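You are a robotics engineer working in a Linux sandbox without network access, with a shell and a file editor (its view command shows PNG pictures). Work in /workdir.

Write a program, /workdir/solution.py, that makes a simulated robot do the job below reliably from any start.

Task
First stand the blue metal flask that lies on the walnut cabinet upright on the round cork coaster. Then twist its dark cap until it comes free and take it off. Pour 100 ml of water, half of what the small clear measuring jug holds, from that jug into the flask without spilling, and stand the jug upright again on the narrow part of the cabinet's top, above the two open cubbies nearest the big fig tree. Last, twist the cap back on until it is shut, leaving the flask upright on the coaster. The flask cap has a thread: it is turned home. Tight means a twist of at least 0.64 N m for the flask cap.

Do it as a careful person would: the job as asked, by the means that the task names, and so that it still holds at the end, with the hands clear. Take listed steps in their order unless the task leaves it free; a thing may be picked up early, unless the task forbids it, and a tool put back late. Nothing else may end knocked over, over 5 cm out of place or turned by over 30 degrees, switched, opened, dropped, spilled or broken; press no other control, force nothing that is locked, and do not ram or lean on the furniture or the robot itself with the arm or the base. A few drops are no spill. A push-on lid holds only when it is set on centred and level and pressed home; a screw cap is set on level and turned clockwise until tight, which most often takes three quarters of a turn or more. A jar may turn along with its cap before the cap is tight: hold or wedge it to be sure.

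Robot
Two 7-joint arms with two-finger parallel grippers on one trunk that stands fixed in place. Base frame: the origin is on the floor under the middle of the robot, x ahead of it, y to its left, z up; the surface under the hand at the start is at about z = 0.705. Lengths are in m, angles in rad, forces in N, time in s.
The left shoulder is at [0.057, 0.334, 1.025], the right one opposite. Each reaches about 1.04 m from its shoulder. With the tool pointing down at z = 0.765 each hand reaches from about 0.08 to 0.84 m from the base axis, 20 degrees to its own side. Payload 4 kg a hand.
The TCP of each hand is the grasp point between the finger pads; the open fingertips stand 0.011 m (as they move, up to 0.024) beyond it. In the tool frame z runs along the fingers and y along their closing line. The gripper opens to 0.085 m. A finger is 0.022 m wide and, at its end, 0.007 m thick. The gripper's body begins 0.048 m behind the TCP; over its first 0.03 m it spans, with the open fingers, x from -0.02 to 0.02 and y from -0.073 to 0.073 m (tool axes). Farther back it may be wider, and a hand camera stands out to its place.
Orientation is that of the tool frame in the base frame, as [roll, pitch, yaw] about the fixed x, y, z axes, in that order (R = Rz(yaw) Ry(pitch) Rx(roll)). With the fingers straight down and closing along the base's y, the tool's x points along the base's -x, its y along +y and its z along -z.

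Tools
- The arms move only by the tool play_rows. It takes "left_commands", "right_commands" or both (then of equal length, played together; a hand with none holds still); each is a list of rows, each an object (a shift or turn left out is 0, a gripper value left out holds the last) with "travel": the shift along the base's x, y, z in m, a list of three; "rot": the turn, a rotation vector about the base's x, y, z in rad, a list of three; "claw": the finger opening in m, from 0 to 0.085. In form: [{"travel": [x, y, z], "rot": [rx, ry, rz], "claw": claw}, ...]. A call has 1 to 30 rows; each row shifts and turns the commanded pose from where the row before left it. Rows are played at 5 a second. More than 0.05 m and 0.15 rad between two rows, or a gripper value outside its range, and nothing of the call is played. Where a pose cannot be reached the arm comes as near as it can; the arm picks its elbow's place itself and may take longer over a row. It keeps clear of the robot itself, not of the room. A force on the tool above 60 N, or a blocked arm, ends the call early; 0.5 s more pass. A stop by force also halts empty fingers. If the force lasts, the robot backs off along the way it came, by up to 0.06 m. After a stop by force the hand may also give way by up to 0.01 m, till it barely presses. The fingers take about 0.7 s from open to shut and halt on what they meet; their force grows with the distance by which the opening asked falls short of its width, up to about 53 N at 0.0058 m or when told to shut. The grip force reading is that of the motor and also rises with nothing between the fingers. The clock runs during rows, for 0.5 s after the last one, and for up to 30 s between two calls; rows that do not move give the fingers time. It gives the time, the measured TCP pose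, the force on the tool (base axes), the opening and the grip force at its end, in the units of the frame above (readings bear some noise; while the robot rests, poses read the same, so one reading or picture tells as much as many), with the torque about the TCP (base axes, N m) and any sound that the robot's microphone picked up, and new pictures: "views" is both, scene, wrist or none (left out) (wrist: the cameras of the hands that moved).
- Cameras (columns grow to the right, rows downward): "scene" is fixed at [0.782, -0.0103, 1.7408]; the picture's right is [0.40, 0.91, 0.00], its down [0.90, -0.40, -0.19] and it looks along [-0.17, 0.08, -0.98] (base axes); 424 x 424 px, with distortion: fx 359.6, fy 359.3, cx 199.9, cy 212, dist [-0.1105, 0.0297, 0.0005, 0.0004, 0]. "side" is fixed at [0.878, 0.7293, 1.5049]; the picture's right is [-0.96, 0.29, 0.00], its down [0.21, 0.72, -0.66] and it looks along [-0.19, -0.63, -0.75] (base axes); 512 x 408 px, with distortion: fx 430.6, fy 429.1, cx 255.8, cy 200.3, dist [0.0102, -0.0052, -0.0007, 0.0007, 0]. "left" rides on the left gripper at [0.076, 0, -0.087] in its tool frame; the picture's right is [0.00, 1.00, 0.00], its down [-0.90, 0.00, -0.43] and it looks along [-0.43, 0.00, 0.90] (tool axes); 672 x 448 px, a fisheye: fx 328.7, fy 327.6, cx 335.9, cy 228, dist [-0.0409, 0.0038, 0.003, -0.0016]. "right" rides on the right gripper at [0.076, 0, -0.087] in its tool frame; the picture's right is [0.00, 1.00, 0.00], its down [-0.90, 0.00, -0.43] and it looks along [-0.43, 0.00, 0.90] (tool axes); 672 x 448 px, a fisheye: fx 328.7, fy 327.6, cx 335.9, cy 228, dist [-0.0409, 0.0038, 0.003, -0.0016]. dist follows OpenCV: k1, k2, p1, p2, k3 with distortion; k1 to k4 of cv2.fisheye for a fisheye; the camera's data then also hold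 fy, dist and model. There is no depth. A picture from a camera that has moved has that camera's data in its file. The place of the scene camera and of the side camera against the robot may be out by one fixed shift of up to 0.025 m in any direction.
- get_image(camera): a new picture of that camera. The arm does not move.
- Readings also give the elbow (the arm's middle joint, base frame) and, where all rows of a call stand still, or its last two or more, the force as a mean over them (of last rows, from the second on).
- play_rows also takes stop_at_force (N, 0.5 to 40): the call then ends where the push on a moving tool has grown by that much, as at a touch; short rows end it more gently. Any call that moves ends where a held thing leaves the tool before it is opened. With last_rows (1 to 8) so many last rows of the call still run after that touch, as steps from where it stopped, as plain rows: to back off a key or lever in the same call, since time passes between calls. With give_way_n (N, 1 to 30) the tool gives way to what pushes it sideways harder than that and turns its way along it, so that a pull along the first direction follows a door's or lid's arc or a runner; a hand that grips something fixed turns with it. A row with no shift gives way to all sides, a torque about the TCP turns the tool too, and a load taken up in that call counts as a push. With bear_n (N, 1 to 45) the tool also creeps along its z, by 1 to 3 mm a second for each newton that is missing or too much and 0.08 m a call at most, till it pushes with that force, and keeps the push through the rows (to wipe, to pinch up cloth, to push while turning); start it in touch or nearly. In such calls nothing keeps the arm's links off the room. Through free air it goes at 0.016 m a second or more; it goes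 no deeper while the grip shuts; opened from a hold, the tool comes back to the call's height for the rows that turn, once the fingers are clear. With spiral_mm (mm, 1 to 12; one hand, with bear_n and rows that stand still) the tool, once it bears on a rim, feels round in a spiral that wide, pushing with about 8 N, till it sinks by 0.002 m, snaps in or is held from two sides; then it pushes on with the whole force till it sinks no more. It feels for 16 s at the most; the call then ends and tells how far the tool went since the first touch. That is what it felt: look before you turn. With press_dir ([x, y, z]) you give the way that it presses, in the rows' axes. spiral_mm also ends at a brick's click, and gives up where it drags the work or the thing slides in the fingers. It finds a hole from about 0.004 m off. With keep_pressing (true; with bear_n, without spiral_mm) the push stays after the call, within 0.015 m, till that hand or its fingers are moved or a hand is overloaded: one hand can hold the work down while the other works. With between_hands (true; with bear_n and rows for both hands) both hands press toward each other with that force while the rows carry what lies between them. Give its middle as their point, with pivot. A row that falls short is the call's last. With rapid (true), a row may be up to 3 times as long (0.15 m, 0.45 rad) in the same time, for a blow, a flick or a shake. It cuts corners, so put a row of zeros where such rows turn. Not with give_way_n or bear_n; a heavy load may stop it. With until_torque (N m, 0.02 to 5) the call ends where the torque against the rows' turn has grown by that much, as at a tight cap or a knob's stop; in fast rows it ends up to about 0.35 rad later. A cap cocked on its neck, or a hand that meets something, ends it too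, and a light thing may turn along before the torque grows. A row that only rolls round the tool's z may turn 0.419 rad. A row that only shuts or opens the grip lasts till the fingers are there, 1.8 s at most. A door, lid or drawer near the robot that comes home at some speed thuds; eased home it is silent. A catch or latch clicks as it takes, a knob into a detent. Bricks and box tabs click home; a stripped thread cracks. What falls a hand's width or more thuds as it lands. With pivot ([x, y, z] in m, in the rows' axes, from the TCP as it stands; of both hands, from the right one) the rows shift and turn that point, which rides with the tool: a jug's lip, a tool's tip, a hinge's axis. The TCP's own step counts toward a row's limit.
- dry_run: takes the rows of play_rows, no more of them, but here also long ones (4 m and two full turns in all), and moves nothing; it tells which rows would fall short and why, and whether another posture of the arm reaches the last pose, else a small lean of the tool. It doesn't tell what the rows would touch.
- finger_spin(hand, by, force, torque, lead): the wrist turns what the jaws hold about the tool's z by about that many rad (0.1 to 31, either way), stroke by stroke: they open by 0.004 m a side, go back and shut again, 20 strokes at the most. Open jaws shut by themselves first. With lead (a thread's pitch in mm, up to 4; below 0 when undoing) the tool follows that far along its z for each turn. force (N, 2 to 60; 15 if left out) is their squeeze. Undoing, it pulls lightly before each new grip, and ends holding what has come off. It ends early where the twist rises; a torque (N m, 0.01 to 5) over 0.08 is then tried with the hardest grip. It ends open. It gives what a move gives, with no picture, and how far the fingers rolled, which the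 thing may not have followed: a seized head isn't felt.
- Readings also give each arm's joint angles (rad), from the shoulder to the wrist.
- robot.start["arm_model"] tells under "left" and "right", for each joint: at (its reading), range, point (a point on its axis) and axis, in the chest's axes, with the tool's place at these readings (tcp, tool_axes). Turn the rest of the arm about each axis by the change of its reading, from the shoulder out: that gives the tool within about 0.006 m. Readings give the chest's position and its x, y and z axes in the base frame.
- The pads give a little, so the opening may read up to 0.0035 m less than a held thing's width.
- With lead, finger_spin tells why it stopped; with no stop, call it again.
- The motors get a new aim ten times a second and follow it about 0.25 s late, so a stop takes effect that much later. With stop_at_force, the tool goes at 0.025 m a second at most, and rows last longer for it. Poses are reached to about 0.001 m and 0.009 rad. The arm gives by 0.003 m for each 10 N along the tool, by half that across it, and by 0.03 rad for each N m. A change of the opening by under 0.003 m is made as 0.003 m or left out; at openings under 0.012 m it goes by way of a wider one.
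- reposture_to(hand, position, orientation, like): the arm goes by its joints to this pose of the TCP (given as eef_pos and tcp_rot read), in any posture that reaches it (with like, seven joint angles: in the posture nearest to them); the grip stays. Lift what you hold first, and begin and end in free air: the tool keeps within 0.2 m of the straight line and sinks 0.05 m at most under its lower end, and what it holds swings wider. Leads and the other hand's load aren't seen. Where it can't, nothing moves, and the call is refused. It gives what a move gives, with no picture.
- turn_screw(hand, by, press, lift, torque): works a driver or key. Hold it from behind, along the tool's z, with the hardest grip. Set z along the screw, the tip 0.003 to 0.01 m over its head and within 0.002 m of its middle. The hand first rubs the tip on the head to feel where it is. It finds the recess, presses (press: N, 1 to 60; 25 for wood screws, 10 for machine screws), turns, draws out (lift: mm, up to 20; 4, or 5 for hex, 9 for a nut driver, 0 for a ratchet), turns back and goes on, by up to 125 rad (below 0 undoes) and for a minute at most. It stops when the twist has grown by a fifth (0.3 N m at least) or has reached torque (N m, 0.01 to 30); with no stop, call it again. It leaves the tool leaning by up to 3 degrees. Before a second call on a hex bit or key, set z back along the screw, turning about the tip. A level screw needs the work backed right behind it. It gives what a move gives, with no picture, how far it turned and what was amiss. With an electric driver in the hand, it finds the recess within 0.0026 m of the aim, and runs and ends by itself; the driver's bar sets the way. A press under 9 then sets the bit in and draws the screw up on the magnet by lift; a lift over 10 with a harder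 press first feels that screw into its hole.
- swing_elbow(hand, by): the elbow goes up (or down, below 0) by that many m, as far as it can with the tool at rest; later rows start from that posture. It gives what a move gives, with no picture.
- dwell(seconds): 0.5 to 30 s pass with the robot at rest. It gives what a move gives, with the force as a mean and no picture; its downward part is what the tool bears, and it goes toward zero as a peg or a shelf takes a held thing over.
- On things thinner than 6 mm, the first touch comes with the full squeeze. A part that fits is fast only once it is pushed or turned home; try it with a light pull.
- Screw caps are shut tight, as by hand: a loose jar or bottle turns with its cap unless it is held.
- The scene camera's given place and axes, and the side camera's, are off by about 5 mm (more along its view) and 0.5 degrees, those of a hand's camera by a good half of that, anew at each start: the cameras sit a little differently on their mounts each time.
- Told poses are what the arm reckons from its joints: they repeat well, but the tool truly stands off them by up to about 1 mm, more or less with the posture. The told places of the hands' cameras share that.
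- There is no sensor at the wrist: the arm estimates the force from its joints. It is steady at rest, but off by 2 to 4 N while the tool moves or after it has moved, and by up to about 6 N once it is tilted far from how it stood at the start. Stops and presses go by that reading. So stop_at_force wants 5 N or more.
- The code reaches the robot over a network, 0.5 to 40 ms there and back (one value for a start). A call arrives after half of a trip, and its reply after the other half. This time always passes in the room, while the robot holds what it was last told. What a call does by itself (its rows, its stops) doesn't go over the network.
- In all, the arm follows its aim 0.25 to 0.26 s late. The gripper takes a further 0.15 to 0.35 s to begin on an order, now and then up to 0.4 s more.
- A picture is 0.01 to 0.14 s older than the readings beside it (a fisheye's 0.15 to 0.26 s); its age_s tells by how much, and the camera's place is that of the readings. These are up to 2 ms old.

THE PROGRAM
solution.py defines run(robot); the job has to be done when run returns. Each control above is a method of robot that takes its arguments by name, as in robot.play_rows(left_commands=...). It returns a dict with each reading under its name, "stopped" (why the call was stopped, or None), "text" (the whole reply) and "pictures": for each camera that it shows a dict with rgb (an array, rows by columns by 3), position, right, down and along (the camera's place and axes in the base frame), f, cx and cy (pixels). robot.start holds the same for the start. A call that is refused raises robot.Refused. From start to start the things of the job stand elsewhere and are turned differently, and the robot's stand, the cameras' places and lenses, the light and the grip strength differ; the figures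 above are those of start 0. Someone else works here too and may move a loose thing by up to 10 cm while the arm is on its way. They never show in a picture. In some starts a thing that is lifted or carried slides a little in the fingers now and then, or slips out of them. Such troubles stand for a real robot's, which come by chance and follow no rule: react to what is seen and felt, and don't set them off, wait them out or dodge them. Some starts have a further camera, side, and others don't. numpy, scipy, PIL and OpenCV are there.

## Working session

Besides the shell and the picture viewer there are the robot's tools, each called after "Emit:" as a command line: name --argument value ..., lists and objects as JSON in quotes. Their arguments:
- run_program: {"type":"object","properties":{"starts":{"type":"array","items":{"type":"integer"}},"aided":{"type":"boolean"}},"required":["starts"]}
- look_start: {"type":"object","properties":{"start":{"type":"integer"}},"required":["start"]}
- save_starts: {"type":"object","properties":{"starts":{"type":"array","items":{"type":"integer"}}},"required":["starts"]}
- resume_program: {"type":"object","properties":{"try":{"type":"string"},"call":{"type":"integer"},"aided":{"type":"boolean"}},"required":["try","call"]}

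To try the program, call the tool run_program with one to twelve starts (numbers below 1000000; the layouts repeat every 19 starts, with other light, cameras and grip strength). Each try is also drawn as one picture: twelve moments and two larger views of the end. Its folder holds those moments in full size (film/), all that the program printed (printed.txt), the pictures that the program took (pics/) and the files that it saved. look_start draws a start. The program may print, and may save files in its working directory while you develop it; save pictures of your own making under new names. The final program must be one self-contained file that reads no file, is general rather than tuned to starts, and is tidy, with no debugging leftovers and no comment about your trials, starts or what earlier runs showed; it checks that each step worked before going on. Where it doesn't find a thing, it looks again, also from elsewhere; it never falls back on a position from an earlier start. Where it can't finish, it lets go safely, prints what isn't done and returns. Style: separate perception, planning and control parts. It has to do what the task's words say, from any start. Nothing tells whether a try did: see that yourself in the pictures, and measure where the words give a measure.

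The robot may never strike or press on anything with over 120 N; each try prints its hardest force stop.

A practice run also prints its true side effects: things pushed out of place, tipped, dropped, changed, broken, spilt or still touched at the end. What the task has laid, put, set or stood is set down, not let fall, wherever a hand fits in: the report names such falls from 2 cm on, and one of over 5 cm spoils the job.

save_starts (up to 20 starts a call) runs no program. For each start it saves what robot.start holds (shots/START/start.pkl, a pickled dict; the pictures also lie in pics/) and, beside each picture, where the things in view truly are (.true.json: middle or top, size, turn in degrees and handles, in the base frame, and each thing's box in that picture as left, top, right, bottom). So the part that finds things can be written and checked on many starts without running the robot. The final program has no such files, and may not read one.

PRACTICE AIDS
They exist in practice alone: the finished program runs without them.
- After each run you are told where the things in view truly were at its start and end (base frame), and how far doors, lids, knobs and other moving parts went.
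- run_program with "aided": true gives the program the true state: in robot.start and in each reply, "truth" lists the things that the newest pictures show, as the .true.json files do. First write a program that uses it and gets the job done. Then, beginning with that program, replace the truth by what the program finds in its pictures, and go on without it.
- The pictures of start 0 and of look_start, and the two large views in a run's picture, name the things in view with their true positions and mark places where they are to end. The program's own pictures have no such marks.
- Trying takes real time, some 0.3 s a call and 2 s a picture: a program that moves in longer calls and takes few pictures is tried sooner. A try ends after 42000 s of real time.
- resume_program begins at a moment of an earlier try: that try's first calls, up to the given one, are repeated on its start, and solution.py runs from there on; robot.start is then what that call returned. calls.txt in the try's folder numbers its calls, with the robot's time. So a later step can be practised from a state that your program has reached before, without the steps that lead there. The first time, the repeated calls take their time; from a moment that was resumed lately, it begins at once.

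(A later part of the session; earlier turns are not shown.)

```bash
cd /workdir && cat src/40_control.py dev/aided.py dev/dump.py dev/ed.py
```

```text
# ----------------------------------------------------------------------------------------------
# Control: moving the arms and checking that they got there
# ----------------------------------------------------------------------------------------------

class Trouble(Exception):
    """A step did not work."""


class Refusal(Trouble):
    """The robot would not make a move; nothing has moved."""


# Paces: the largest shift (m) and turn (rad) of one row.
FREE, LOADED, LEVEL, NEAR = (0.045, 0.14), (0.03, 0.12), (0.02, 0.08), (0.012, 0.06)
CREEP, POURING = (0.003, 0.03), (0.005, 0.011)


def paced(keys, pace):
    """Poses for rows through the keys, easing in and out of each bend."""
    poses, run = [], [keys[0]]
    for A, B, C in zip(keys, keys[1:], [*keys[2:], None]):
        run.append(B)
        if C is None or np.linalg.norm(B[:3, 3] - A[:3, 3] - (C[:3, 3] - B[:3, 3])) > 0.005:
            ends = np.cumsum([0] + [max(np.divide(gap(*pair), pace)) + 1e-9 for pair in zip(run, run[1:])])
            if ends[-1] > 0.02:
                weights = np.minimum(1, 0.4 * (1 + np.arange(int(np.ceil(ends[-1] + 1.6)))))
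                weights = np.minimum(weights, weights[::-1])
                for s in np.cumsum(weights) / weights.sum() * ends[-1]:
                    i = min(np.searchsorted(ends, s), len(ends) - 1) - 1
                    poses.extend(between(run[i], run[i + 1], [(s - ends[i]) / (ends[i + 1] - ends[i])]))
            run = [B]
    return poses


class Arm:
    """One arm: its readings, the pose it was last told, and what it holds.

    engaged is the grip by which the fingers stand about a thing; grip is set only while they hold it.
    """

    def __init__(self, robot, hand, arms):
        self.robot, self.hand, self.arms = robot, hand, arms
        self.chain, self.calls = Chain(robot.start, hand), 0
        self.read(robot.start)
        self.aim, self.grip, self.engaged, self.taken_from = self.pose, None, None, None

    def read(self, reply):
        def reading(name):
            return np.array(reply[f"{self.hand}_{name}"], float)
        self.pose = pose(reading("eef_pos"), Rotation.from_euler("xyz", reading("tcp_rot")).as_matrix())
        self.q, self.opening = reading("joint angles"), float(reading("opening"))

    def call(self, control, **arguments):
        """Tells why the robot stopped, if it did; both arms then aim at where they are."""
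        try:
            reply = getattr(self.robot, control)(**arguments)
        except self.robot.Refused as refusal:
            raise Refusal(f"the {self.hand} arm refused {control}: {refusal}") from refusal
        self.calls += 1
        for arm in self.arms.values():
            arm.read(reply)
            if reply["stopped"]:
                arm.aim = arm.pose
        return reply["stopped"]

    @property
    def held(self):
        """Pose of the held thing."""
        return self.pose @ inverse(self.grip.tool)

    def holds(self, grip):
        return 0.6 * grip.width - 0.002 < self.opening < grip.width + 0.007

    def play(self, poses, **options):
        """One row to each pose; tells why the robot stopped, if it did."""
        poses = densify([self.aim, *poses], 0.049, 0.148)[1:]
        for k in range(0, len(poses), 30):
            part = [self.aim, *poses[k:k + 30]]
            rows = [{"travel": (B[:3, 3] - A[:3, 3]).tolist(), "rot": rotation_between(A, B).tolist()}
                    for A, B in zip(part, part[1:])]
            stopped = self.call("play_rows", **{self.hand + "_commands": rows}, **options)
            self.aim = self.pose if stopped else part[-1]
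            if self.grip and not self.holds(self.grip):
                thing, self.grip = self.grip.thing, None
                raise Trouble(f"the {thing} slipped out of the {self.hand} hand")
            if stopped:
                return stopped
        return None

    def go(self, keys, pace, **options):
        return self.play(paced([self.aim, *keys], pace), **options)

    def check_arrival(self, distance, angle):
        if differs(self.pose, self.aim, distance, angle):
            self.go([self.pose], NEAR)
            self.aim = self.pose
            raise Trouble(f"the {self.hand} hand did not get where it should")

    def move(self, keys, pace):
        """Goes through the keys and makes sure of the last."""
        stopped = self.go(keys, pace)
        if stopped:
            raise Trouble(f"the {self.hand} hand was {stopped}")
        self.check_arrival(0.015, 0.08)
        if differs(self.pose, keys[-1], 0.0018, 0.02):
            self.aim = self.pose
            self.go(keys[-1:], NEAR)

    def lower(self, T, force):
        """Creeps down to T unless something bears the hand up first; a stop counts once it is felt twice."""
        stop = np.inf
        while self.go([T], CREEP, stop_at_force=force) and stop - self.pose[2, 3] > 0.003:
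            stop = self.pose[2, 3]
            if stop - T[2, 3] < 0.006:
                break

    def feel_for_hole(self):
        """Presses down lightly and circles until the held thing sinks."""
        self.play([self.aim] * 3, bear_n=10, spiral_mm=6, press_dir=(-UP).tolist())
        self.aim = self.pose

    def reposture(self, stops, goal):
        """Goes by the joints through these postures, in pieces short enough to keep to the checked path."""
        ahead = [q for a, b in zip(stops, stops[1:]) for q in np.linspace(a, b, 2 + int(np.abs(b - a).max() / 1.6))[1:]]
        while ahead:
            T = self.chain.forward(ahead[0][None])[0][0] if len(ahead) > 1 else goal
            try:
                stopped = self.call("reposture_to", hand=self.hand, position=T[:3, 3].tolist(), like=ahead[0].tolist(),
                                    orientation=Rotation.from_matrix(T[:3, :3]).as_euler("xyz").tolist())
            except Refusal:
                if np.abs(ahead[0] - self.q).max() < 0.4:
                    raise
                ahead.insert(0, (ahead[0] + self.q) / 2)
                continue
            self.aim = self.pose if stopped else T
            if stopped:
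                raise Trouble(f"the {self.hand} arm was {stopped}")
            ahead.pop(0)

    def claw(self, opening):
        if abs(opening - self.opening) > 0.002:
            self.call("play_rows", **{self.hand + "_commands": [{"claw": opening}]})

    def enter(self, grip, T):
        """Brings the open fingers about a thing."""
        self.engaged = grip
        self.move([grip.before(T), T], NEAR)

    def close(self):
        """Shuts the fingers; True if they hold something of the right width."""
        self.claw(0.0)
        self.grip = self.engaged if self.holds(self.engaged) else None
        return self.grip is not None

    def release(self):
        self.grip = None
        self.claw(self.engaged.opening)

    def let_go(self):
        """Opens the fingers and draws them back."""
        self.release()
        grip, self.engaged = self.engaged, None
        self.move([grip.before(self.aim)], NEAR)

    def wait(self, seconds):
        self.call("dwell", seconds=seconds)

    def swing(self, foot, yaws, rise, step, **options):
        """Turns the hand about the axis of a flask with its foot here, from one yaw to another, rising on the way."""
        count = max(2, int(np.ceil(abs(yaws[1] - yaws[0]) / step)))
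        tool = (self.grip or self.engaged).tool
        poses = [cap_seat(standing(foot + f * rise * UP, yaws[0] + f * (yaws[1] - yaws[0]))) @ tool
                 for f in np.arange(1, count + 1) / count]
        stopped = self.play(poses, **options)
        self.check_arrival(0.015, 0.25)
        return stopped
# ---- development only: truth in place of perception, and a log of views ----
import pickle, time as _time
DEV_LOG=[]
NAMES=dict(jug='measuring jug',cap='flask cap',flask='vacuum flask'); CENTRES=dict(jug=(-0.0145,0,0.0725),cap=(0,0,0.0205),flask=(0,0,0.1015))
class Spy:
    def __init__(s, robot):
        s.r=robot; s.start=robot.start; s.Refused=robot.Refused; s.truth={}; s.t=0; s.n=0; s.note(robot.start); s.prev={}; s.arms={}
    def note(s, rep):
        if isinstance(rep.get('truth'),list):
            for t in rep['truth']: s.truth[t['name']]=t
        s.t=rep.get('time_s',s.t)
    def __getattr__(s, name):
        f=getattr(s.r,name)
        def call(**kw):
            try: rep=f(**kw)
            except s.Refused as e: print('  REFUSED',name,e); raise
            s.note(rep); s.n+=1
            if 'spiral_mm' in kw or 'sound' in rep.get('text','').lower(): print('  TEXT',[l for l in rep.get('text','').splitlines() if not l.startswith(('left_','right_','chest','time_s'))])
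            if name!='get_image' and kw.get('seconds')!=0.5:
                h=kw.get('hand') or ('left' if 'left_commands' in kw else 'right')
                rows=kw.get(h+'_commands',[])
                ch=''
                for k,t in s.truth.items():
                    if 'centre' in t:
                        v=(tuple(t['centre']),t.get('yaw',0),t.get('tilt',0))
                        if s.prev.get(k)!=v: ch+=' %s%s y%.0f t%d'%(k.split()[-1],t['centre'],v[1],v[2])
                        s.prev[k]=v
                Tt=pose(rep[h+'_eef_pos'],Rotation.from_euler('xyz',rep[h+'_tcp_rot']).as_matrix()); a=s.arms.get(h)
                if a and a.grip and NAMES[a.grip.thing] in s.truth:
                    t=s.truth[dict(jug='measuring jug',cap='flask cap',flask='vacuum flask')[a.grip.thing]]
                    E=Tt@inverse(a.grip.tool); c=apply(E,dict(jug=(-0.0145,0,0.0725),cap=(0,0,0.0205),flask=(0,0,0.1015))[a.grip.thing])
                    ch=' HELD %s d%s dt%d'%(a.grip.thing,np.round(1000*(np.array(t['centre'])-c)@Tt[:3,:3]).astype(int).tolist(),t['tilt']-np.degrees(lean(E)))+(' dy%d'%np.degrees(wrap(rad(t['yaw'])-bearing(-E[:3,0]))) if a.grip.thing=='jug' else '')+' |'+ch
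                if 'until_torque' in kw: ch=' oM%s'%rep[other(h)+'_moment']+ch
                if a and rows: ch=' lag%s'%np.round(1000*(Tt[:3,3]-a.aim[:3,3]-sum(np.array(r.get('travel',[0,0,0.])) for r in rows))).astype(int).tolist()+ch
                print('  #%d t%.1f %s %s n%d %s o%.4f F%s M%s%s%s q%s |%s'%(s.n,s.t,name[:4],h[0],len(rows),rep[h+'_eef_pos'],rep[h+'_opening'],rep[h+'_force'],rep[h+'_moment'],' STOP '+str(rep['stopped'])[:110] if rep['stopped'] else '',''.join(' SOUND '+str(rep[k]) for k in rep if 'sound' in k),np.round(rep[h+'_joint angles'],2).tolist(),ch))
            return rep
        return call
def true_pose(T, thing, world=None):
    if thing!='cap' and NAMES.get(thing,thing) not in T: return None
    if thing=='coaster': return pose([*T['coaster']['centre'][:2],TOP_Z+COASTER_H])
    if thing=='jug':
        t=T['measuring jug']; y=rad(t['yaw']+180); return standing(np.array([*t['centre'][:2],t['foot_top_z'][0] if t['foot_top_z'][0]>0.708 else TOP_Z])+0.0145*level(y),y)
    if thing=='cap' and 'flask cap' not in T: return None
    if thing=='cap': return standing([*T['flask cap']['centre'][:2],TOP_Z])
    F=T['vacuum flask']; c=np.array(F['centre'])
    if F['tilt']>45:
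        a=level(rad(F['yaw']+90)); return pose(c-0.1015*a,np.column_stack([-UP,np.cross(a,-UP),a]))
    z=c[2]-0.1015
    return standing([c[0],c[1],TOP_Z+COASTER_H if abs(z-0.711)<0.0025 else TOP_Z if abs(z-TOP_Z)<0.0025 else z])
class Eyes(Eyes):
    """the real eyes, with a log"""
    def __init__(s, robot, arms): super().__init__(robot,arms); robot.arms=arms; s.logged=-1; s.log('start',None,None)
    def log(s, tag, world, hand):
        k=len(DEV_LOG); DEV_LOG.append(tag)
        new={c:dict(p,rgb=cv2.imencode('.png',p['rgb'])[1]) for c,p in s.pictures.items() if c!='side'}
        with open('look%03d.pkl'%k,'wb') as f:
            pickle.dump(dict(tag=tag,hand=hand,truth=dict(s.robot.truth),t=s.robot.t,pics={c:p for c,p in new.items() if hand in (None,c,'both')},water=s.water,scene=s.scene,mounts=s.mounts,
                world=world and dict(world.__dict__,cabinet=(world.cabinet.origin,world.cabinet.back)),start=None if k else {a:b for a,b in s.robot.start.items() if a!='pictures'},
                arms={h:dict(pose=a.pose,q=a.q,opening=a.opening,grip=a.grip and (a.grip.thing,a.grip.tool)) for h,a in s.arms.items()}),f)
        return k
    def locate(s, thing, world, camera, anywhere=False):
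        t0=_time.time(); r=super().locate(thing,world,camera,anywhere); f=s.last; known=getattr(world,thing); out=''
        def d(A,B): return '%s a%.0f'%(np.round(1000*(apply(A,0.1*UP*lies(A))-apply(B,0.1*UP*lies(B)))).astype(int).tolist(),np.degrees(gap(A,B)[1]))
        if r is not None:
            out+=' d%.2f at %s'%(s.distance(camera,r),r[:3,3].round(3).tolist())
            if known is not None: out+=' moved '+d(r,known)
            if s.robot.truth and true_pose(s.robot.truth,thing) is not None: out+=' ERR '+d(r,true_pose(s.robot.truth,thing))
        print('  look%d locate %s %s %s %s%s (%.1fs)'%(s.log('locate '+thing,world,camera),thing,camera,'NONE' if r is None else 'ok','%.2f n%d'%(f.score,f.count) if f else '-',out,_time.time()-t0))
        return r
    def track(s, thing, world, arm, cameras):
        t0=_time.time(); r=super().track(thing,world,arm,cameras); f=s.last; out=' slide %s a%.1f'%(np.round(1000*(apply(f.pose,arm.grip.tool[:3,3])-arm.pose[:3,3])@arm.pose[:3,:3]).astype(int).tolist(),np.degrees(gap(f.pose,arm.held)[1]))
        t=s.robot.truth.get(NAMES[thing])
        if t: out+=' ERR %s dt%.1f'%(np.round(1000*(apply(f.pose,CENTRES[thing])-t['centre'])@arm.pose[:3,:3]).astype(int).tolist(),np.degrees(lean(f.pose))-t['tilt'])+(' dy%.0f'%np.degrees(wrap(bearing(-f.pose[:3,0])-rad(t['yaw']))) if thing=='jug' else '')
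        print('  look%d track %s %s %s %.2f n%d lean %.1f%s (%.1fs)'%(s.log('track '+thing,world,'both' if len(cameras)>1 else arm.hand),thing,arm.hand,'NONE' if r is None else 'ok',f.score,f.count,np.degrees(lean(f.pose)),out,_time.time()-t0))
        return r
    def refine(s, world):
        a,b=world.cabinet,s.scene; super().refine(world); print('  look%d refine cabinet'%s.log('refine',world,None),(1e3*(world.cabinet.origin-a.origin)).round(1),'scene',(1e3*(s.scene-b)[:3,3]).round(1))
    def gauge(s, world, camera):
        r=super().gauge(world,camera); print('  look%d gauge'%s.log('gauge',world,camera),camera,r,'level %.1f'%(1e3*s.water)); return r
    def capped(s, world, cameras):
        r=super().capped(world,cameras); print('  look%d capped'%s.log('capped',world,'both'),r); return r
class Job(Job):
    def next_step(s):
        t0=_time.time(); r=super().next_step(); print('STEP',r and r.__name__,'worker',s.worker and s.worker.hand,'t%.0f'%s.eyes.robot.t); return r
_run=run
def run(robot):
    t0=_time.time()
    import io,sys
    if type(robot).__name__=='Mock': return _run(Spy(robot))
    try:
        with open('log.txt','w',buffering=1) as f, contextlib.redirect_stdout(f): _run(Spy(robot))
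    finally: print(' '.join(l.strip() for l in open('log.txt') if not l.startswith(('  ','STEP')))[:600],'real %.0f s'%(_time.time()-t0))
# ---- development only: measure the fill by emptying the jug over the coaster ----
DUMP=False
class Job(Job):
    def levels(s):
        jug=s.world.jug[:3,3]
        for dist,dip,out in ((0.22,15,0),(0.22,28,0),(0.22,42,0),(0.28,62,0),(0.22,22,30),(0.22,22,-30)):
            for arm in s.nearest(jug):
                if s.look_at(arm,jug+0.04*UP,(dist,dist+0.06),(dip,),rad(out)):
                    w=s.eyes.water; s.sees(arm.hand,'jug'); print('  VIEW',dist,dip,out); s.eyes.gauge(s.world,arm.hand); s.eyes.water=w; break
    def glance(s): pass
    def watch_flask(s): pass
    def run(s):
        s.survey()
        F=s.world.flask; s.world.cabinet.clutter=np.vstack([s.world.cabinet.clutter,[(*apply(F,(0,0,z))[:2],0.036,TOP_Z+2*FLASK_R) for z in np.linspace(0.02,0.2,7)]])
        s.world.flask=standing(s.world.seat); s.world.capped=False
        arms=s.nearest(s.world.jug[:3,3]); s.worker=next((a for a in arms if best(s.planner(a).pours(),1)),None) or next(a for a in arms if best(s.planner(a).stagings(s.planner(a)),1))
        s.twister=s.partner(s.worker); s.stand_by(s.twister)
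        while not s.pourings: s.pour()
    def tip(s,azimuth):
        if not DUMP: return super().tip(azimuth)
        w=s.worker; keys=lambda *t:[pouring_pose(s.world.flask,azimuth,x)@w.grip.tool for x in t]
        w.move(keys(0,rad(20),rad(40),POUR_READY),LEVEL); s.pourings+=1
        w.go(keys(rad(70),rad(85),rad(100)),LEVEL); w.wait(2.5); print('  lean',np.degrees(lean(w.held))); s.track(w)
        w.go(keys(rad(85),rad(70),POUR_READY,rad(40),rad(20),0),LEVEL)
    def put_jug_away(s,arm):
        if not DUMP:
            s.track(arm); s.carry(arm,[arm.taken_from]+s.planner(arm).jug_spots(),'back'); s.find('jug',arm); s.levels()
    def wind_down(s): pass
def sub(f,a,b,n=1):
    s=open('/workdir/'+f).read(); assert a in s,(f,a); open('/workdir/'+f,'w').write(s.replace(a,b) if n==0 else s.replace(a,b,n))
J,M,C,PL,G,V,PE,EY='src/50_job.py','src/35_moves.py','src/40_control.py','src/30_plan.py','src/10_geometry.py','src/20_views.py','src/22_shapes.py','src/25_eyes.py'
CR='src/45_crew.py'
```

```bash
cd /workdir && cat src/30_plan.py
```

```text
# ----------------------------------------------------------------------------------------------
# Planning: kinematics, clearance and the choice of postures
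# ----------------------------------------------------------------------------------------------

class Chain:
    """Kinematics of one arm, on stacks of postures."""

    SWIVELS = rad([0, -25, 25, -50, 50, -75, 75])
    EASY_NM, LIFTS_NM, BEARS_NM = 32.0, 34.3, 36.5

    def __init__(self, start, hand):
        model = start["arm_model"][hand]
        axes, origin = np.array(start["chest axes"], float).T, np.array(start["chest position"], float)
        self.at = np.array(model["at"])
        self.low, self.high = np.array(model["range"]).T
        self.points = np.array(model["point"]) @ axes.T + origin
        self.axes = unit(np.array(model["axis"]) @ axes.T)
        tool_axes = Rotation.from_matrix(axes @ np.array(model["tool_axes"]).T).as_matrix()
        self.tool = pose(axes @ np.array(model["tcp"]) + origin, tool_axes)
        self.cross = np.array([np.cross(np.eye(3), a) for a in self.axes])
        tool, points, straight = (x[0] for x in self.forward(np.zeros((1, 7))))
        self.straight_tool, self.signs = tool[:3, :3], np.sign(straight[::2, 2])
        self.shoulder = np.array([*points[0, :2], points[1, 2]])
        self.inward = -np.sign(self.shoulder[1])
        self.upper, self.fore, self.wrist = np.diff([*points[1::2, 2], tool[2, 3]])

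    def forward(self, q):
        """Tool poses, and a point on and the direction of each joint's axis."""
        angles, n = q - self.at, len(q)
        R, t = np.tile(np.eye(3), (n, 1, 1)), np.zeros((n, 3))
        points, axes = np.empty((n, 7, 3)), np.empty((n, 7, 3))
        for i, K in enumerate(self.cross):
            points[:, i], axes[:, i] = R @ self.points[i] + t, R @ self.axes[i]
            a = angles[:, i, None, None]
            R = R @ (np.eye(3) + np.sin(a) * K + (1 - np.cos(a)) * (K @ K))
            t = points[:, i] - R @ self.points[i]
        T = np.tile(np.eye(4), (n, 1, 1))
        T[:, :3, :3], T[:, :3, 3] = R, t
        return T @ self.tool, points, axes

    def solve(self, q, goals, rounds=3):
        """Least joint motion toward the goals, as the robot makes it; also the miss and the joints' places."""
        for k in range(rounds + 1):
            T, points, axes = self.forward(q)
            E = goals[..., :3, :3] @ np.swapaxes(T[:, :3, :3], 1, 2)
            spin = 0.5 * np.stack([E[:, 2, 1] - E[:, 1, 2], E[:, 0, 2] - E[:, 2, 0], E[:, 1, 0] - E[:, 0, 1]], 1)
            error = np.concatenate([goals[..., :3, 3] - T[:, :3, 3], 0.3 * spin], 1)
            if k == rounds:
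                return q, np.linalg.norm(error, axis=1) + (np.trace(E, axis1=1, axis2=2) < 1), points
            Jt = np.concatenate([np.cross(axes, T[:, None, :3, 3] - points), 0.3 * axes], 2)
            step = (Jt @ np.linalg.solve(np.swapaxes(Jt, 1, 2) @ Jt + 2e-5 * np.eye(6), error[..., None]))[..., 0]
            step *= np.minimum(1, 0.4 / np.maximum(np.abs(step).max(1, keepdims=True), 1e-9))
            q = np.clip(q + step, self.low, self.high)

    def stretch(self, T):
        """Distance from the shoulder to the wrist."""
        return np.linalg.norm(T[..., :3, 3] - self.wrist * T[..., :3, 2] - self.shoulder, axis=-1)

    def postures(self, T):
        """Postures that reach a pose: several places of the elbow, with either set of the wrist."""
        line = T[:3, 3] - self.wrist * T[:3, 2] - self.shoulder
        length = np.clip(np.linalg.norm(line), 0.15, self.upper + self.fore - 1e-3)
        line = unit(line)
        side = unit(np.cross(UP, line))
        along = (self.upper ** 2 - self.fore ** 2 + length ** 2) / (2 * length)
        found = []
        for swivel in self.SWIVELS:
            out = np.cos(swivel) * np.cross(line, side) + np.sin(swivel) * side
            elbow = along * line + np.sqrt(self.upper ** 2 - along ** 2) * out
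            a1, q2 = bearing(elbow), np.arccos(elbow[2] / self.upper)
            R = turn(z=a1) @ turn(y=q2)
            fore = R.T @ unit(length * line - elbow)
            a3, q4 = bearing(fore), np.arccos(np.clip(fore[2], -1, 1))
            M = (R @ turn(z=a3) @ turn(y=q4)).T @ T[:3, :3] @ self.straight_tool.T
            for flip in (1, -1):
                a5, a7 = bearing(flip * M[:2, 2]), np.arctan2(flip * M[2, 1], -flip * M[2, 0])
                q1, q3, q5, q7 = self.signs * [a1, a3, a5, a7]
                found.append([q1, q2, q3, q4, q5, flip * np.arccos(np.clip(M[2, 2], -1, 1)), q7])
        q, miss, _ = self.solve(np.clip(found, self.low, self.high), T, 5)
        return q[miss < 1e-3]

    def crossing(self, joints):
        """How far the elbow stands out toward the other arm."""
        side = unit(np.cross(UP, joints[:, 5] - self.shoulder))
        return self.inward * ((joints[:, 3] - self.shoulder) * side).sum(1) - 0.05

    def strain(self, q, joints, tools, load):
        """Torque (N m) of the arm's and the load's weight about the joint that lifts the upper arm."""
        elbow, wrist, hand = (p - joints[:, 1] for p in (joints[:, 3], joints[:, 5], tools[..., :3, 3]))
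        weighted = 19.42 * elbow + 30.29 * wrist + 3.45 * tools[..., :3, 2] + (load.weight if load else 0) * hand
        return (weighted * ring(1, 0, self.signs[0] * q[:, 0])).sum(1)

    def slack(self, q):
        """Angle left to the nearest joint stop."""
        return np.minimum(q - self.low, self.high - q).min(-1)


def balls(centres, radius):
    centres = np.atleast_2d(np.asarray(centres, float))
    return np.column_stack([centres, np.broadcast_to(radius, len(centres))])


def moved_balls(T, shape):
    return balls(apply(T, shape[:, :3]), shape[:, 3])


def hand_shape(opening):
    """Balls that cover the hand, in the tool frame."""
    y, out = opening / 2, 0.013 * (1 - (opening / FULL_OPEN) ** 2)
    paired = [(0, y + 0.004, out + 0.003, 0.012), (0, y + 0.010, out - 0.025, 0.016),
              (0, 0.7 * y + 0.027, -0.050, 0.019), (0, 0.3 * y + 0.035, -0.085, 0.019), (0.050, 0.024, -0.153, 0.029)]
    single = [(0, 0, -0.075, 0.026), (0, 0, -0.125, 0.040), (0, 0, -0.165, 0.040), (0, 0, -0.21, 0.040),
              (0, 0, -0.26, 0.042), (0.079, 0, -0.100, 0.023), (-0.042, 0, -0.105, 0.025)]
    return np.array(single + [(x, s * y, z, r) for x, y, z, r in paired for s in (1, -1)])


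def arm_balls(joints):
    """Centres and radii of balls along the upper arm and the forearm."""
    shoulder, elbow, wrist = (joints[..., i, None, :] for i in (1, 3, 5))
    f, g = np.linspace(0.2, 1, 6)[:, None], np.linspace(0.2, 1, 5)[:, None]
    centres = np.concatenate([shoulder + f * (elbow - shoulder), elbow + g * (wrist - elbow)], -2)
    return centres, np.array([0.055] * 5 + [0.068] + [0.05] * 4 + [0.06])


def arm_bodies(chain, postures, opening, load=None):
    """Balls that cover a whole arm with its hand and load, in one posture or in several."""
    tools, joints, _ = chain.forward(np.atleast_2d(postures))
    riding = hand_shape(opening) if load is None else np.concatenate([hand_shape(opening), load.balls])
    return np.concatenate([*(balls(*arm_balls(j)) for j in joints), *(moved_balls(T, riding) for T in tools)])


SHAPES = {
    "flask": balls([(0, 0, z) for z in np.linspace(0.02, FLASK_H - 0.02, 7)], 0.039),
    "cap": balls(np.concatenate([ring(0.02, z, around(6)) for z in (0.012, CAP_H - 0.012)]), 0.016),
    "jug": balls(np.concatenate([ring(jug_radius(z) - 0.010, z, around(12)) for z in np.linspace(0.011, 0.137, 6)]
                                + [[(HANDLE_X, 0, z) for z in (0.04, 0.065, 0.09, 0.115)]]
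                                + [[(-0.078, 0, 0.127), (0.060, 0, 0.136)]]), 0.012),
}
WEIGHTS = {"flask": 4.0, "cap": 0.4, "jug": 4.0}


def posts_of(world):
    """What stands or lies on the top, as upright posts: x, y, radius and the height of the upper end."""
    posts = list(world.cabinet.clutter)
    if world.flask is not None and lies(world.flask):
        posts += [(*apply(world.flask, (0, 0, z))[:2], 0.036, TOP_Z + 2 * FLASK_R) for z in np.linspace(0.02, 0.2, 7)]
    elif world.flask is not None:
        x, y, z = world.flask[:3, 3]
        posts += [(x, y, FLASK_R, z + (FLASK_H if world.capped else SHOULDER_H)), (x, y, NECK_R, z + MOUTH_H)]
    if world.cap is not None:
        posts += [(*world.cap[:2, 3], FLASK_R, TOP_Z + CAP_H)]
    if world.jug is not None:
        parts = [(0.0, JUG_RIM_R, JUG_H), (0.045, 0.027, JUG_H), (-0.07, 0.013, 0.137), (-0.089, 0.014, 0.137)]
        posts += [(*apply(world.jug, (x, 0, 0))[:2], r, TOP_Z + h) for x, r, h in parts]
    return np.array(posts)


class Room:
    """What a moving arm has to stay clear of: the wall, the top, the things on it and the other arm."""

    def __init__(self, world, bodies=None):
        self.cabinet, self.posts, self.bodies = world.cabinet, posts_of(world), bodies
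        self.wall = world.cabinet.HALF_DEPTH

    def clearance(self, centres, radii, above_top=True):
        """Least gap of each set of balls (..., n, 3)."""
        free = self.wall - (centres - self.cabinet.origin) @ self.cabinet.back
        if above_top:
            free = np.minimum(free, centres[..., 2] - TOP_Z + 0.008)
        x, y, radius, top = self.posts.T
        out, over = np.hypot(centres[..., :1] - x, centres[..., 1:2] - y) - radius, centres[..., 2:] - top
        free = np.minimum(free, np.where((out > 0) & (over > 0), np.hypot(out, over), np.maximum(out, over)).min(-1))
        if self.bodies is not None:
            c = self.bodies[:, :3]
            squares = (centres ** 2).sum(-1)[..., None] - 2 * centres @ c.T + (c ** 2).sum(-1)
            free = np.minimum(free, (np.sqrt(np.maximum(squares, 0)) - self.bodies[:, 3]).min(-1))
        return (free - radii).min(-1)

    def arm_clearance(self, joints):
        return self.clearance(*arm_balls(joints)) - 0.015


class Leg:
    """A stretch of tool poses, with the grip on what is carried along and the room they move in.

    The hand and the load may have rooms of their own, which leave out what they are meant to come close to.
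    An escape may begin closer to things than a route otherwise may, as long as it comes no closer.
    """

    least_bend = 0.0

    def __init__(self, keys, room, opening, load=None, hand_room=None, load_room=None, aloft=True, escape=False):
        self.keys, self.opening, self.load, self.aloft, self.escape = list(keys), opening, load, aloft, escape
        self.room, self.hand_room, self.load_room = room, hand_room or room, load_room or room

    def reversed(self):
        back = copy.copy(self)
        back.keys = self.keys[::-1]
        return back

    def tool_clearance(self, poses):
        parts = [(hand_shape(self.opening), self.hand_room, True)]
        parts += [(self.load.balls, self.load_room, self.aloft)] if self.load else []
        gaps = [room.clearance(apply(poses, shape[:, :3]), shape[:, 3], aloft) for shape, room, aloft in parts]
        return min(g.min() + self.escape * np.clip(0.013 - g[0], 0, 0.015) for g in gaps)


class Route:
    """Legs that one arm goes through without a change of posture, and how well it can."""

    MIN_GAP, GOOD_GAP, MIN_SLACK, GOOD_SLACK = 0.010, 0.04, 0.08, 0.3

    def __init__(self, legs, cost=0.0, **details):
        self.legs, self.cost = legs, cost
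        self.__dict__.update(details)
        self.postures = self.score = self.away = None

    @property
    def start(self):
        return self.legs[0].keys[0]

    def after(self, leg, **details):
        self.legs = [leg, *self.legs]
        self.__dict__.update(details)
        return self

    def reversed(self):
        back = copy.copy(self)
        back.legs, back.postures = [leg.reversed() for leg in self.legs[::-1]], self.postures[::-1]
        return back

    def rate(self, chain, starts=None, near=None):
        """Picks the best first posture, out of the given ones or of all; False if none gets through."""
        spare = chain.upper + chain.fore - max(chain.stretch(np.array(leg.keys)).max() for leg in self.legs)
        if spare < 0.003:
            return False
        tool_gap, paths = self.GOOD_GAP, []
        for leg in self.legs:
            paths.append(densify(leg.keys, 0.035, 0.16))
            tool_gap = min(tool_gap, leg.tool_clearance(paths[-1]))
            if tool_gap < self.MIN_GAP:
                return False
        q = chain.postures(self.start) if starts is None else np.atleast_2d(starts)
        if not len(q):
            return False
        trace, gaps, fits = [q], [self.legs[0].room.arm_clearance(chain.forward(q)[1])], np.ones(len(q), bool)
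        begun, crossing, worst = starts is not None, np.zeros(len(q)), np.zeros(len(q))
        for leg, path in zip(self.legs, paths):
            for T in path:
                q, miss, joints = chain.solve(q, T)
                strain, lifting = chain.strain(q, joints, T, leg.load), trace[-1][:, 1] - q[:, 1] > 0.005
                fits &= (miss < 1.5e-3) & (np.abs(q - trace[-1]).max(1) < 0.6) & (np.abs(q[:, 5]) >= leg.least_bend)
                fits &= strain < np.where(lifting, chain.LIFTS_NM, chain.BEARS_NM) + 0.4 * begun
                if not fits.any():
                    return False
                crossing, worst = np.maximum(crossing, chain.crossing(joints)), np.maximum(worst, strain)
                trace.append(q)
                gaps.append(leg.room.arm_clearance(joints))
        trace, gaps = np.array(trace), np.array(gaps)
        slacks, jumps, bend = chain.slack(trace), np.abs(np.diff(trace, axis=0)).max(2), np.abs(trace[..., 5]).min(0)
        fits &= gaps.min(0) > np.minimum(self.MIN_GAP, gaps[0] - 0.003 if begun else 1)
        fits &= slacks.min(0) > np.minimum(self.MIN_SLACK, slacks[0] - 0.01 if begun else 1)
        if not fits.any():
            return False
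        score = ((tool_gap + np.minimum(gaps.min(0), self.GOOD_GAP)) / self.GOOD_GAP + min(spare / 0.03, 1)
                 + np.minimum(slacks.min(0) / self.GOOD_SLACK, 1) - np.maximum(0.4 - bend, 0) - 3 * crossing
                 - 0.05 * (jumps + 5 * np.maximum(jumps - 0.3, 0)).sum(0) - 0.3 * np.maximum(worst - chain.EASY_NM, 0))
        away = np.zeros(len(q)) if near is None else 0.08 * np.abs(trace[0] - near).sum(1)
        k = np.argmax(np.where(fits, score - away, -np.inf))
        self.postures, self.score, self.away = trace[:, k], score[k] - self.cost, away[k]
        return True


def best_routes(chain, routes, starts=None, near=None, enough=6):
    """The first few routes that can be gone, best first; the routes come in order of preference."""
    good = list(itertools.islice((r for r in routes if r.rate(chain, starts, near)), enough))
    return sorted(good, key=lambda route: route.away - route.score)


def ranked(routes, count=6):
    """The first few of these rated routes, best first."""
    return sorted(itertools.islice(routes, count), key=lambda route: -route.score)


def best(routes, count=6):
    return next(iter(ranked(routes, count)), None)
```

```bash
cd /workdir && cat src/35_moves.py
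```

```text
# ----------------------------------------------------------------------------------------------
# Planning: grips, and the routes for each part of the job
# ----------------------------------------------------------------------------------------------

class Grip:
    """How a hand takes a thing: the tool's pose in the thing's frame, the opening before, and the width held."""

    def __init__(self, thing, tool, opening, width, cost=0.0, from_above=False):
        self.thing, self.tool, self.opening, self.width = thing, tool, opening, width
        self.cost, self.from_above, self.weight, self.unslid = cost, from_above, WEIGHTS[thing], self

    @property
    def balls(self):
        return moved_balls(inverse(self.tool), SHAPES[self.thing])

    def before(self, T):
        return shifted(T, 0.07 * UP) if self.from_above else backed(T, 0.10)

    def slid_to(self, tool):
        slid = copy.copy(self)
        slid.tool = tool
        return slid


def spread(step, limit):
    """Angles about zero, the smallest first."""
    return rad(sorted(range(-limit, limit + 1, step), key=abs))


def round_grips(thing, height, pitches):
    return [Grip(thing, pose(height * UP, facing(0, rad(pitch))), FULL_OPEN, 2 * FLASK_R, 0.1 * rank)
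            for rank, pitch in enumerate(pitches)]


def handle_grip(yaw, pitch, height, opening, width, cost):
    on_handle = pose((HANDLE_X, 0, height), turn(y=-HANDLE_SLANT) @ facing(rad(yaw), rad(pitch)))
    return Grip("jug", backed(on_handle, 0.006), opening, width, cost)


def rim_grip(angle, side, pitch):
    on_wall = pose((jug_radius(0.128), 0, 0.134), turn(y=rad(5)) @ facing(side * np.pi / 2, rad(pitch)))
    return Grip("jug", pose(R=turn(z=rad(angle))) @ on_wall, 0.04, 0.007, 0.3 + (60 - pitch) / 50, from_above=True)


STAND_GRIPS = round_grips("flask", 0.14, (20, 30, 10, 40, 0))
HOLD_GRIPS = round_grips("flask", 0.06, (12, 22, 32))
CAP_GRIPS = round_grips("cap", CAP_H - 0.016, (35, 45, 30, 60))
POUR_GRIPS = [handle_grip(yaw, pitch, 0.085, 0.032, 0.010, 0.1 * rank)
              for rank, pitch in enumerate((20, 10, 30)) for yaw in (-90, 90)]
JUG_GRIPS = ([handle_grip(0, pitch, 0.10, 0.05, 0.021, 0.0) for pitch in (30, 15, 50)] + POUR_GRIPS
             + [rim_grip(sign * angle, side, pitch) for pitch in (60, 50, 75) for angle in range(50, 151, 20)
                for sign in (1, -1) for side in (1, -1)])

POUR_READY, POUR_STEEPEST = rad(55), rad(82)
# Shifts out of a tight place: away from the shoulder, to the left, and up.
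OUTLETS = [(-0.03, 0, 0.12), (-0.12, 0, 0.08), (-0.10, 0, 0.22), (0, 0, 0.14), (0.06, 0, 0.13),
           (0, 0.05, 0.14), (0, -0.05, 0.14), (0.05, 0.08, 0.08), (0.05, -0.08, 0.08)]


def cap_seat(flask):
    return flask @ pose((FLASK_H - CAP_H) * UP)


def pouring_pose(flask, azimuth, tilt):
    """The jug at this tilt: its lip closes in on the mouth, and stays over it once water can run."""
    tilts = (0, rad(40), POUR_READY)
    short, above = np.interp(tilt, tilts, (0.075, 0.035, 0.008)), np.interp(tilt, tilts, (0.045, 0.035, 0.020))
    R = turn(z=azimuth) @ turn(y=tilt)
    return pose(flask[:3, 3] + (MOUTH_H + above) * UP - short * level(azimuth) - R @ JUG_LIP, R)


class Planner:
    """Routes for one arm in a given world, past the given bodies of the other arm."""

    def __init__(self, chain, world, bodies=None):
        self.chain, self.world, self.bodies = chain, world, bodies

    def room(self, **changes):
        return Room(self.world.but(**changes), self.bodies)

    def heading(self, point):
        return bearing(point - self.chain.shoulder)

    def feasible(self, *legs):
        return Route(legs).rate(self.chain)

    def reach(self, grip, place):
        T = place @ grip.tool
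        return Leg([grip.before(T), T], self.room(**{grip.thing: place}), grip.opening,
                   hand_room=self.room(**{grip.thing: None}))

    def leave(self, grip, place):
        return self.reach(grip, place).reversed()

    def carry(self, grip, places, aloft=False):
        """A thing that stands right at the wall may be lifted along it."""
        room, load_room, cabinet = self.room(**{grip.thing: None}), self.room(**{grip.thing: None}), self.world.cabinet
        from_top = places[0][2, 3] < TOP_Z + 0.04 and len(places) > 1
        if from_top:
            shape = moved_balls(places[0], SHAPES[grip.thing])
            load_room.wall = max(room.wall, ((shape[:, :3] - cabinet.origin) @ cabinet.back + shape[:, 3]).max() + 0.013)
        return Leg([P @ grip.tool for P in places], room, grip.width, grip, None, load_room, aloft, from_top)

    def upright_ways(self, A, B):
        """Places of a thing on its way from A to B: straight, by a detour toward the arm, or over everything."""
        low = max(A[2, 3], B[2, 3], TOP_Z + 0.05)
        off_wall = -0.01 * self.world.cabinet.back * (A[2, 3] < TOP_Z + 0.02)
        a, b = shifted(at_height(A, low), off_wall), at_height(B, low)
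        middle = between(a, b, [0.5])[0]
        yield 0.0, [A, a, b, B]
        for detour in (0.10, 0.20):
            yield detour, [A, a, shifted(middle, -detour * level(self.heading(middle[:3, 3]))), b, B]
        yield 0.4, [A, a, at_height(a, TOP_Z + 0.28), at_height(B, TOP_Z + 0.28), B]

    def turned_places(self, grip, foot, step, limit):
        """Upright places at this foot, by how far they turn the hand from the arm's own heading."""
        for offset in spread(step, limit):
            yield abs(offset), standing(foot, self.heading(foot) + offset - bearing(grip.tool[:3, 2]))

    def looks(self, target, distance, dips, outward, opening):
        """Poses of an empty hand whose camera looks at the target from this distance, about this steeply."""
        for offset, (rank, dip), roll in itertools.product(spread(20, 40), enumerate(rad(dips)), (0, np.pi)):
            R = facing(self.heading(target) + self.chain.inward * outward + offset, dip - np.cos(roll) * CAMERA_DIP, roll)
            T = pose(target - R @ (CAMERA_AT + distance * CAMERA_ALONG), R)
            yield Route([Leg([T], self.room(), opening)], (0.3 + 2 * outward) * abs(offset) + 0.2 * rank)

    def stand_ups(self, grip, start):
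        """Legs that take the held flask from wherever it is onto the coaster, and the hand away from it."""
        T = start @ grip.tool
        for (turned, goal), height, long_way in itertools.product(
                self.turned_places(grip, self.world.seat, 15, 45), (0.25, 0.33), (False, True)):
            swing = sweep(at_height(T, TOP_Z + height), at_height(goal @ grip.tool, TOP_Z + height), long_way)
            places = [key @ inverse(grip.tool) for key in swing]
            yield Route([self.carry(grip, [start, places[0]]), self.carry(grip, places, aloft=True),
                         self.carry(grip, [places[-1], goal]), self.leave(grip, goal)],
                        grip.cost + 0.3 * turned, grip=grip, goal=goal)

    def flask_moves(self):
        """Take the flask, lying or standing, and stand it on the coaster."""
        flask = self.world.flask
        for grip in STAND_GRIPS:
            for place in [flask] if lies(flask) else [P for _, P in self.turned_places(grip, flask[:3, 3], 20, 40)]:
                take = self.reach(grip, place)
                if self.feasible(take):
                    moves = self.stand_ups(grip, place) if lies(flask) else self.puts(grip, place, [self.world.seat])
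                    yield from best_routes(self.chain, (route.after(take) for route in moves), enough=3)

    def holds(self, station=None):
        """Take the standing flask low on its body; with a station, also carry it there."""
        for grip in HOLD_GRIPS:
            for turned, place in self.turned_places(grip, self.world.flask[:3, 3], 15, 60):
                take = self.reach(grip, place)
                if station is None:
                    yield Route([take], grip.cost + 0.2 * turned, grip=grip, place=place, goal=place)
                elif self.feasible(take):
                    yield from (r.after(take, place=place) for r in self.puts(grip, place, [station], False))

    def twists(self, grips):
        """Strokes about the flask's axis from one turn of the hand to another, and the cap's way off its seat."""
        flask, bare = self.world.flask, self.room(flask=None)
        opened = self.room(capped=False)
        heading = self.heading(flask[:3, 3])
        for width, grip, middle in itertools.product(rad([90, 70, 50, 35, 25]), grips, spread(10, 60)):
            yaws = heading + middle + width * np.linspace(-0.5, 0.5, 5)
            keys = [cap_seat(standing(flask[:3, 3], yaw)) @ grip.tool for yaw in yaws]
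            lifted = [shifted(key, 0.05 * UP) for key in keys[::-1]]
            away = shifted(lifted[-1], -0.10 * level(yaws[0]))
            strokes = Leg([grip.before(keys[0]), *keys, *keys[-2::-1], *keys[1:]], self.room(), FULL_OPEN, hand_room=bare)
            strokes.least_bend = 0.3
            yield Route([strokes,
                         Leg([keys[-1], lifted[0]], opened, grip.width, grip, bare, bare),
                         Leg([*lifted, away], opened, grip.width, grip)],
                        grip.cost + (np.pi / 2 - width) + 0.2 * abs(middle), grip=grip, yaws=(yaws[0], yaws[-1]))

    def cap_takes(self, grips):
        """Take the cap from where it stands on the top."""
        for grip in grips:
            for turned, place in self.turned_places(grip, self.world.cap[:3, 3], 20, 60):
                yield Route([self.reach(grip, place), self.carry(grip, [place, shifted(place, 0.1 * UP)])],
                            grip.cost + 0.2 * turned, grip=grip)

    def cap_puts(self, grip):
        """Stand the held cap on the top, handy for this arm and out of the way."""
        handy = self.chain.shoulder + 0.66 * level(self.heading(self.world.seat) - self.chain.inward * rad(25))
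        spots = [spot for spot in self.free_spots("cap", 0.06) if span(spot, self.world.seat) > 0.2]
        for spot in sorted(spots, key=lambda spot: span(spot, handy)):
            for turned, goal in self.turned_places(grip, spot, 30, 30):
                yield Route([self.carry(grip, [shifted(goal, 0.1 * UP), goal]), self.leave(grip, goal)],
                            0.2 * turned, grip=grip, goal=goal)

    def tilt(self, grip, azimuth):
        places = [pouring_pose(self.world.flask, azimuth, tilt) for tilt in (0, rad(40), POUR_READY, POUR_STEEPEST)]
        return Leg([P @ grip.tool for P in places], self.room(jug=None), grip.width, grip,
                   load_room=self.room(jug=None, flask=None))

    def tilts(self, grip, start):
        """Bring the held jug to the flask and tip it."""
        for turned, place in self.turned_places(grip, self.world.flask[:3, 3], 12, 72):
            azimuth = bearing(place[:3, 0])
            tilt = self.tilt(grip, azimuth)
            if self.feasible(tilt):
                for detour, way in self.upright_ways(start, pouring_pose(self.world.flask, azimuth, 0)):
                    yield Route([self.carry(grip, way), tilt], grip.cost + detour + 0.1 * turned,
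                                grip=grip, azimuth=azimuth)

    def pours(self):
        """Take the jug where it stands and pour from it."""
        for grip in POUR_GRIPS:
            take = self.reach(grip, self.world.jug)
            if self.feasible(take):
                yield from best_routes(self.chain, (r.after(take) for r in self.tilts(grip, self.world.jug)), enough=4)

    def puts(self, grip, start, goals, leave=True):
        """Stand the held thing on one of these goals: whole poses, or spots where any turn will do."""
        for rank, spot in enumerate(goals):
            for turned, goal in [(0.0, spot)] if spot.ndim == 2 else self.turned_places(grip, spot, 15, 60):
                end = self.leave(grip, goal)
                if self.feasible(self.carry(grip, [goal]), end):
                    for detour, way in self.upright_ways(start, goal):
                        yield Route([self.carry(grip, way)] + [end] * leave,
                                    grip.cost + detour + 0.2 * turned + 0.03 * rank, grip=grip, goal=goal)

    def free_spots(self, thing, margin, narrow_only=False):
        """Spots on the top where this thing would stand well clear of all else."""
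        spots = self.world.cabinet.spots(margin, narrow_only)
        radius = JUG_RIM_R if thing == "jug" else FLASK_R
        gaps = self.room(**{thing: None}).clearance((spots + 0.03 * UP)[:, None], radius, False)
        return spots[(gaps > 0.04) & (span(spots, self.world.seat) > COASTER_R + radius + 0.05)]

    def jug_spots(self):
        """Free spots on the narrow top, those near its middle first."""
        middle = self.world.cabinet.point(-0.02, 0.08)
        return sorted(self.free_spots("jug", 0.085, True), key=lambda spot: span(spot, middle))

    def jug_moves(self):
        """Take the jug and stand it on the narrow top."""
        for grip in JUG_GRIPS:
            take = self.reach(grip, self.world.jug)
            if self.feasible(take):
                moves = self.puts(grip, self.world.jug, self.jug_spots())
                yield from best_routes(self.chain, (route.after(take) for route in moves), enough=2)

    def stagings(self, pourer):
        """Move the jug to a place and a turn from which the pourer can take it by the handle and pour."""
        jug = self.world.jug
        takes = best_routes(self.chain, (Route([self.reach(g, jug)], g.cost, grip=g) for g in JUG_GRIPS), enough=12)
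        handy = pourer.chain.shoulder + 0.68 * level(pourer.heading(self.world.seat) - pourer.chain.inward * rad(22))
        spots = sorted(self.free_spots("jug", 0.085), key=lambda spot: span(spot, handy))
        for foot, side in itertools.product(spots[:40:4], POUR_GRIPS[:2]):
            for turned, goal in pourer.turned_places(side, foot, 25, 75):
                moves = (Route([take.legs[0], self.carry(take.grip, way), self.leave(take.grip, goal)],
                               take.cost + detour + 0.2 * turned, grip=take.grip, goal=goal)
                         for take in takes[:6] if self.feasible(self.leave(take.grip, goal))
                         for detour, way in self.upright_ways(jug, goal))
                for move in best_routes(self.chain, moves, enough=3)[:1]:
                    pour = next(Planner(pourer.chain, pourer.world.but(jug=goal), pourer.bodies).pours(), None)
                    if pour:
                        move.score += pour.score
                        yield move

    def outlets(self, q, T, opening, load):
        """Straight ways from a pose into freer air: where each ends, and the posture there."""
        yield T, q
        for shift in OUTLETS:
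            end = shifted(T, turn(z=self.heading(T[:3, 3])) @ shift)
            way = Route([Leg([T, end], self.room(), opening, load, escape=True)])
            if way.rate(self.chain, q):
                yield end, way.postures[-1]

    def transit(self, q, T, route, opening, load):
        """A way from the posture q and pose T to the route's start: poses, then postures (or none), then poses."""
        room = self.room()
        ends = (q, T), (route.postures[0], route.start)
        pairs = list(itertools.product(*(itertools.islice(self.outlets(*end, opening, load), 4) for end in ends)))
        pairs.sort(key=lambda pair: gap(T, pair[0][0])[0] + gap(route.start, pair[1][0])[0])
        for long_way, ((A, _), (B, _)) in itertools.product((False, True), pairs):
            keys = [T, *sweep(A, B, long_way), route.start]
            whole = Route([Leg(keys, room, opening, load, escape=True), *route.legs], route.cost)
            if whole.rate(self.chain, q) and whole.score > route.score - 0.7:
                return keys, None, None
        for lift, ((A, a), (B, b)) in itertools.product((0.0, 0.3), pairs):
            raised = lift * np.eye(7)[1]
            stops = [a, a - raised, b - raised, b] if lift else [a, b]
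            postures = np.concatenate([np.linspace(*ends, 25) for ends in zip(stops, stops[1:])])
            tools, joints, _ = self.chain.forward(postures)
            leg, arm_gaps = Leg([], room, opening, load), room.arm_clearance(joints)
            needed = np.clip(min(leg.tool_clearance(tools[[0, -1]]), *arm_gaps[[0, -1]]) - 0.008, 0.02, 0.045)
            borne = self.chain.strain(postures, joints, tools, load).max() < self.chain.LIFTS_NM
            if borne and min(leg.tool_clearance(tools), arm_gaps.min()) > needed:
                return [T, A], stops, [B, route.start]
        return None
```

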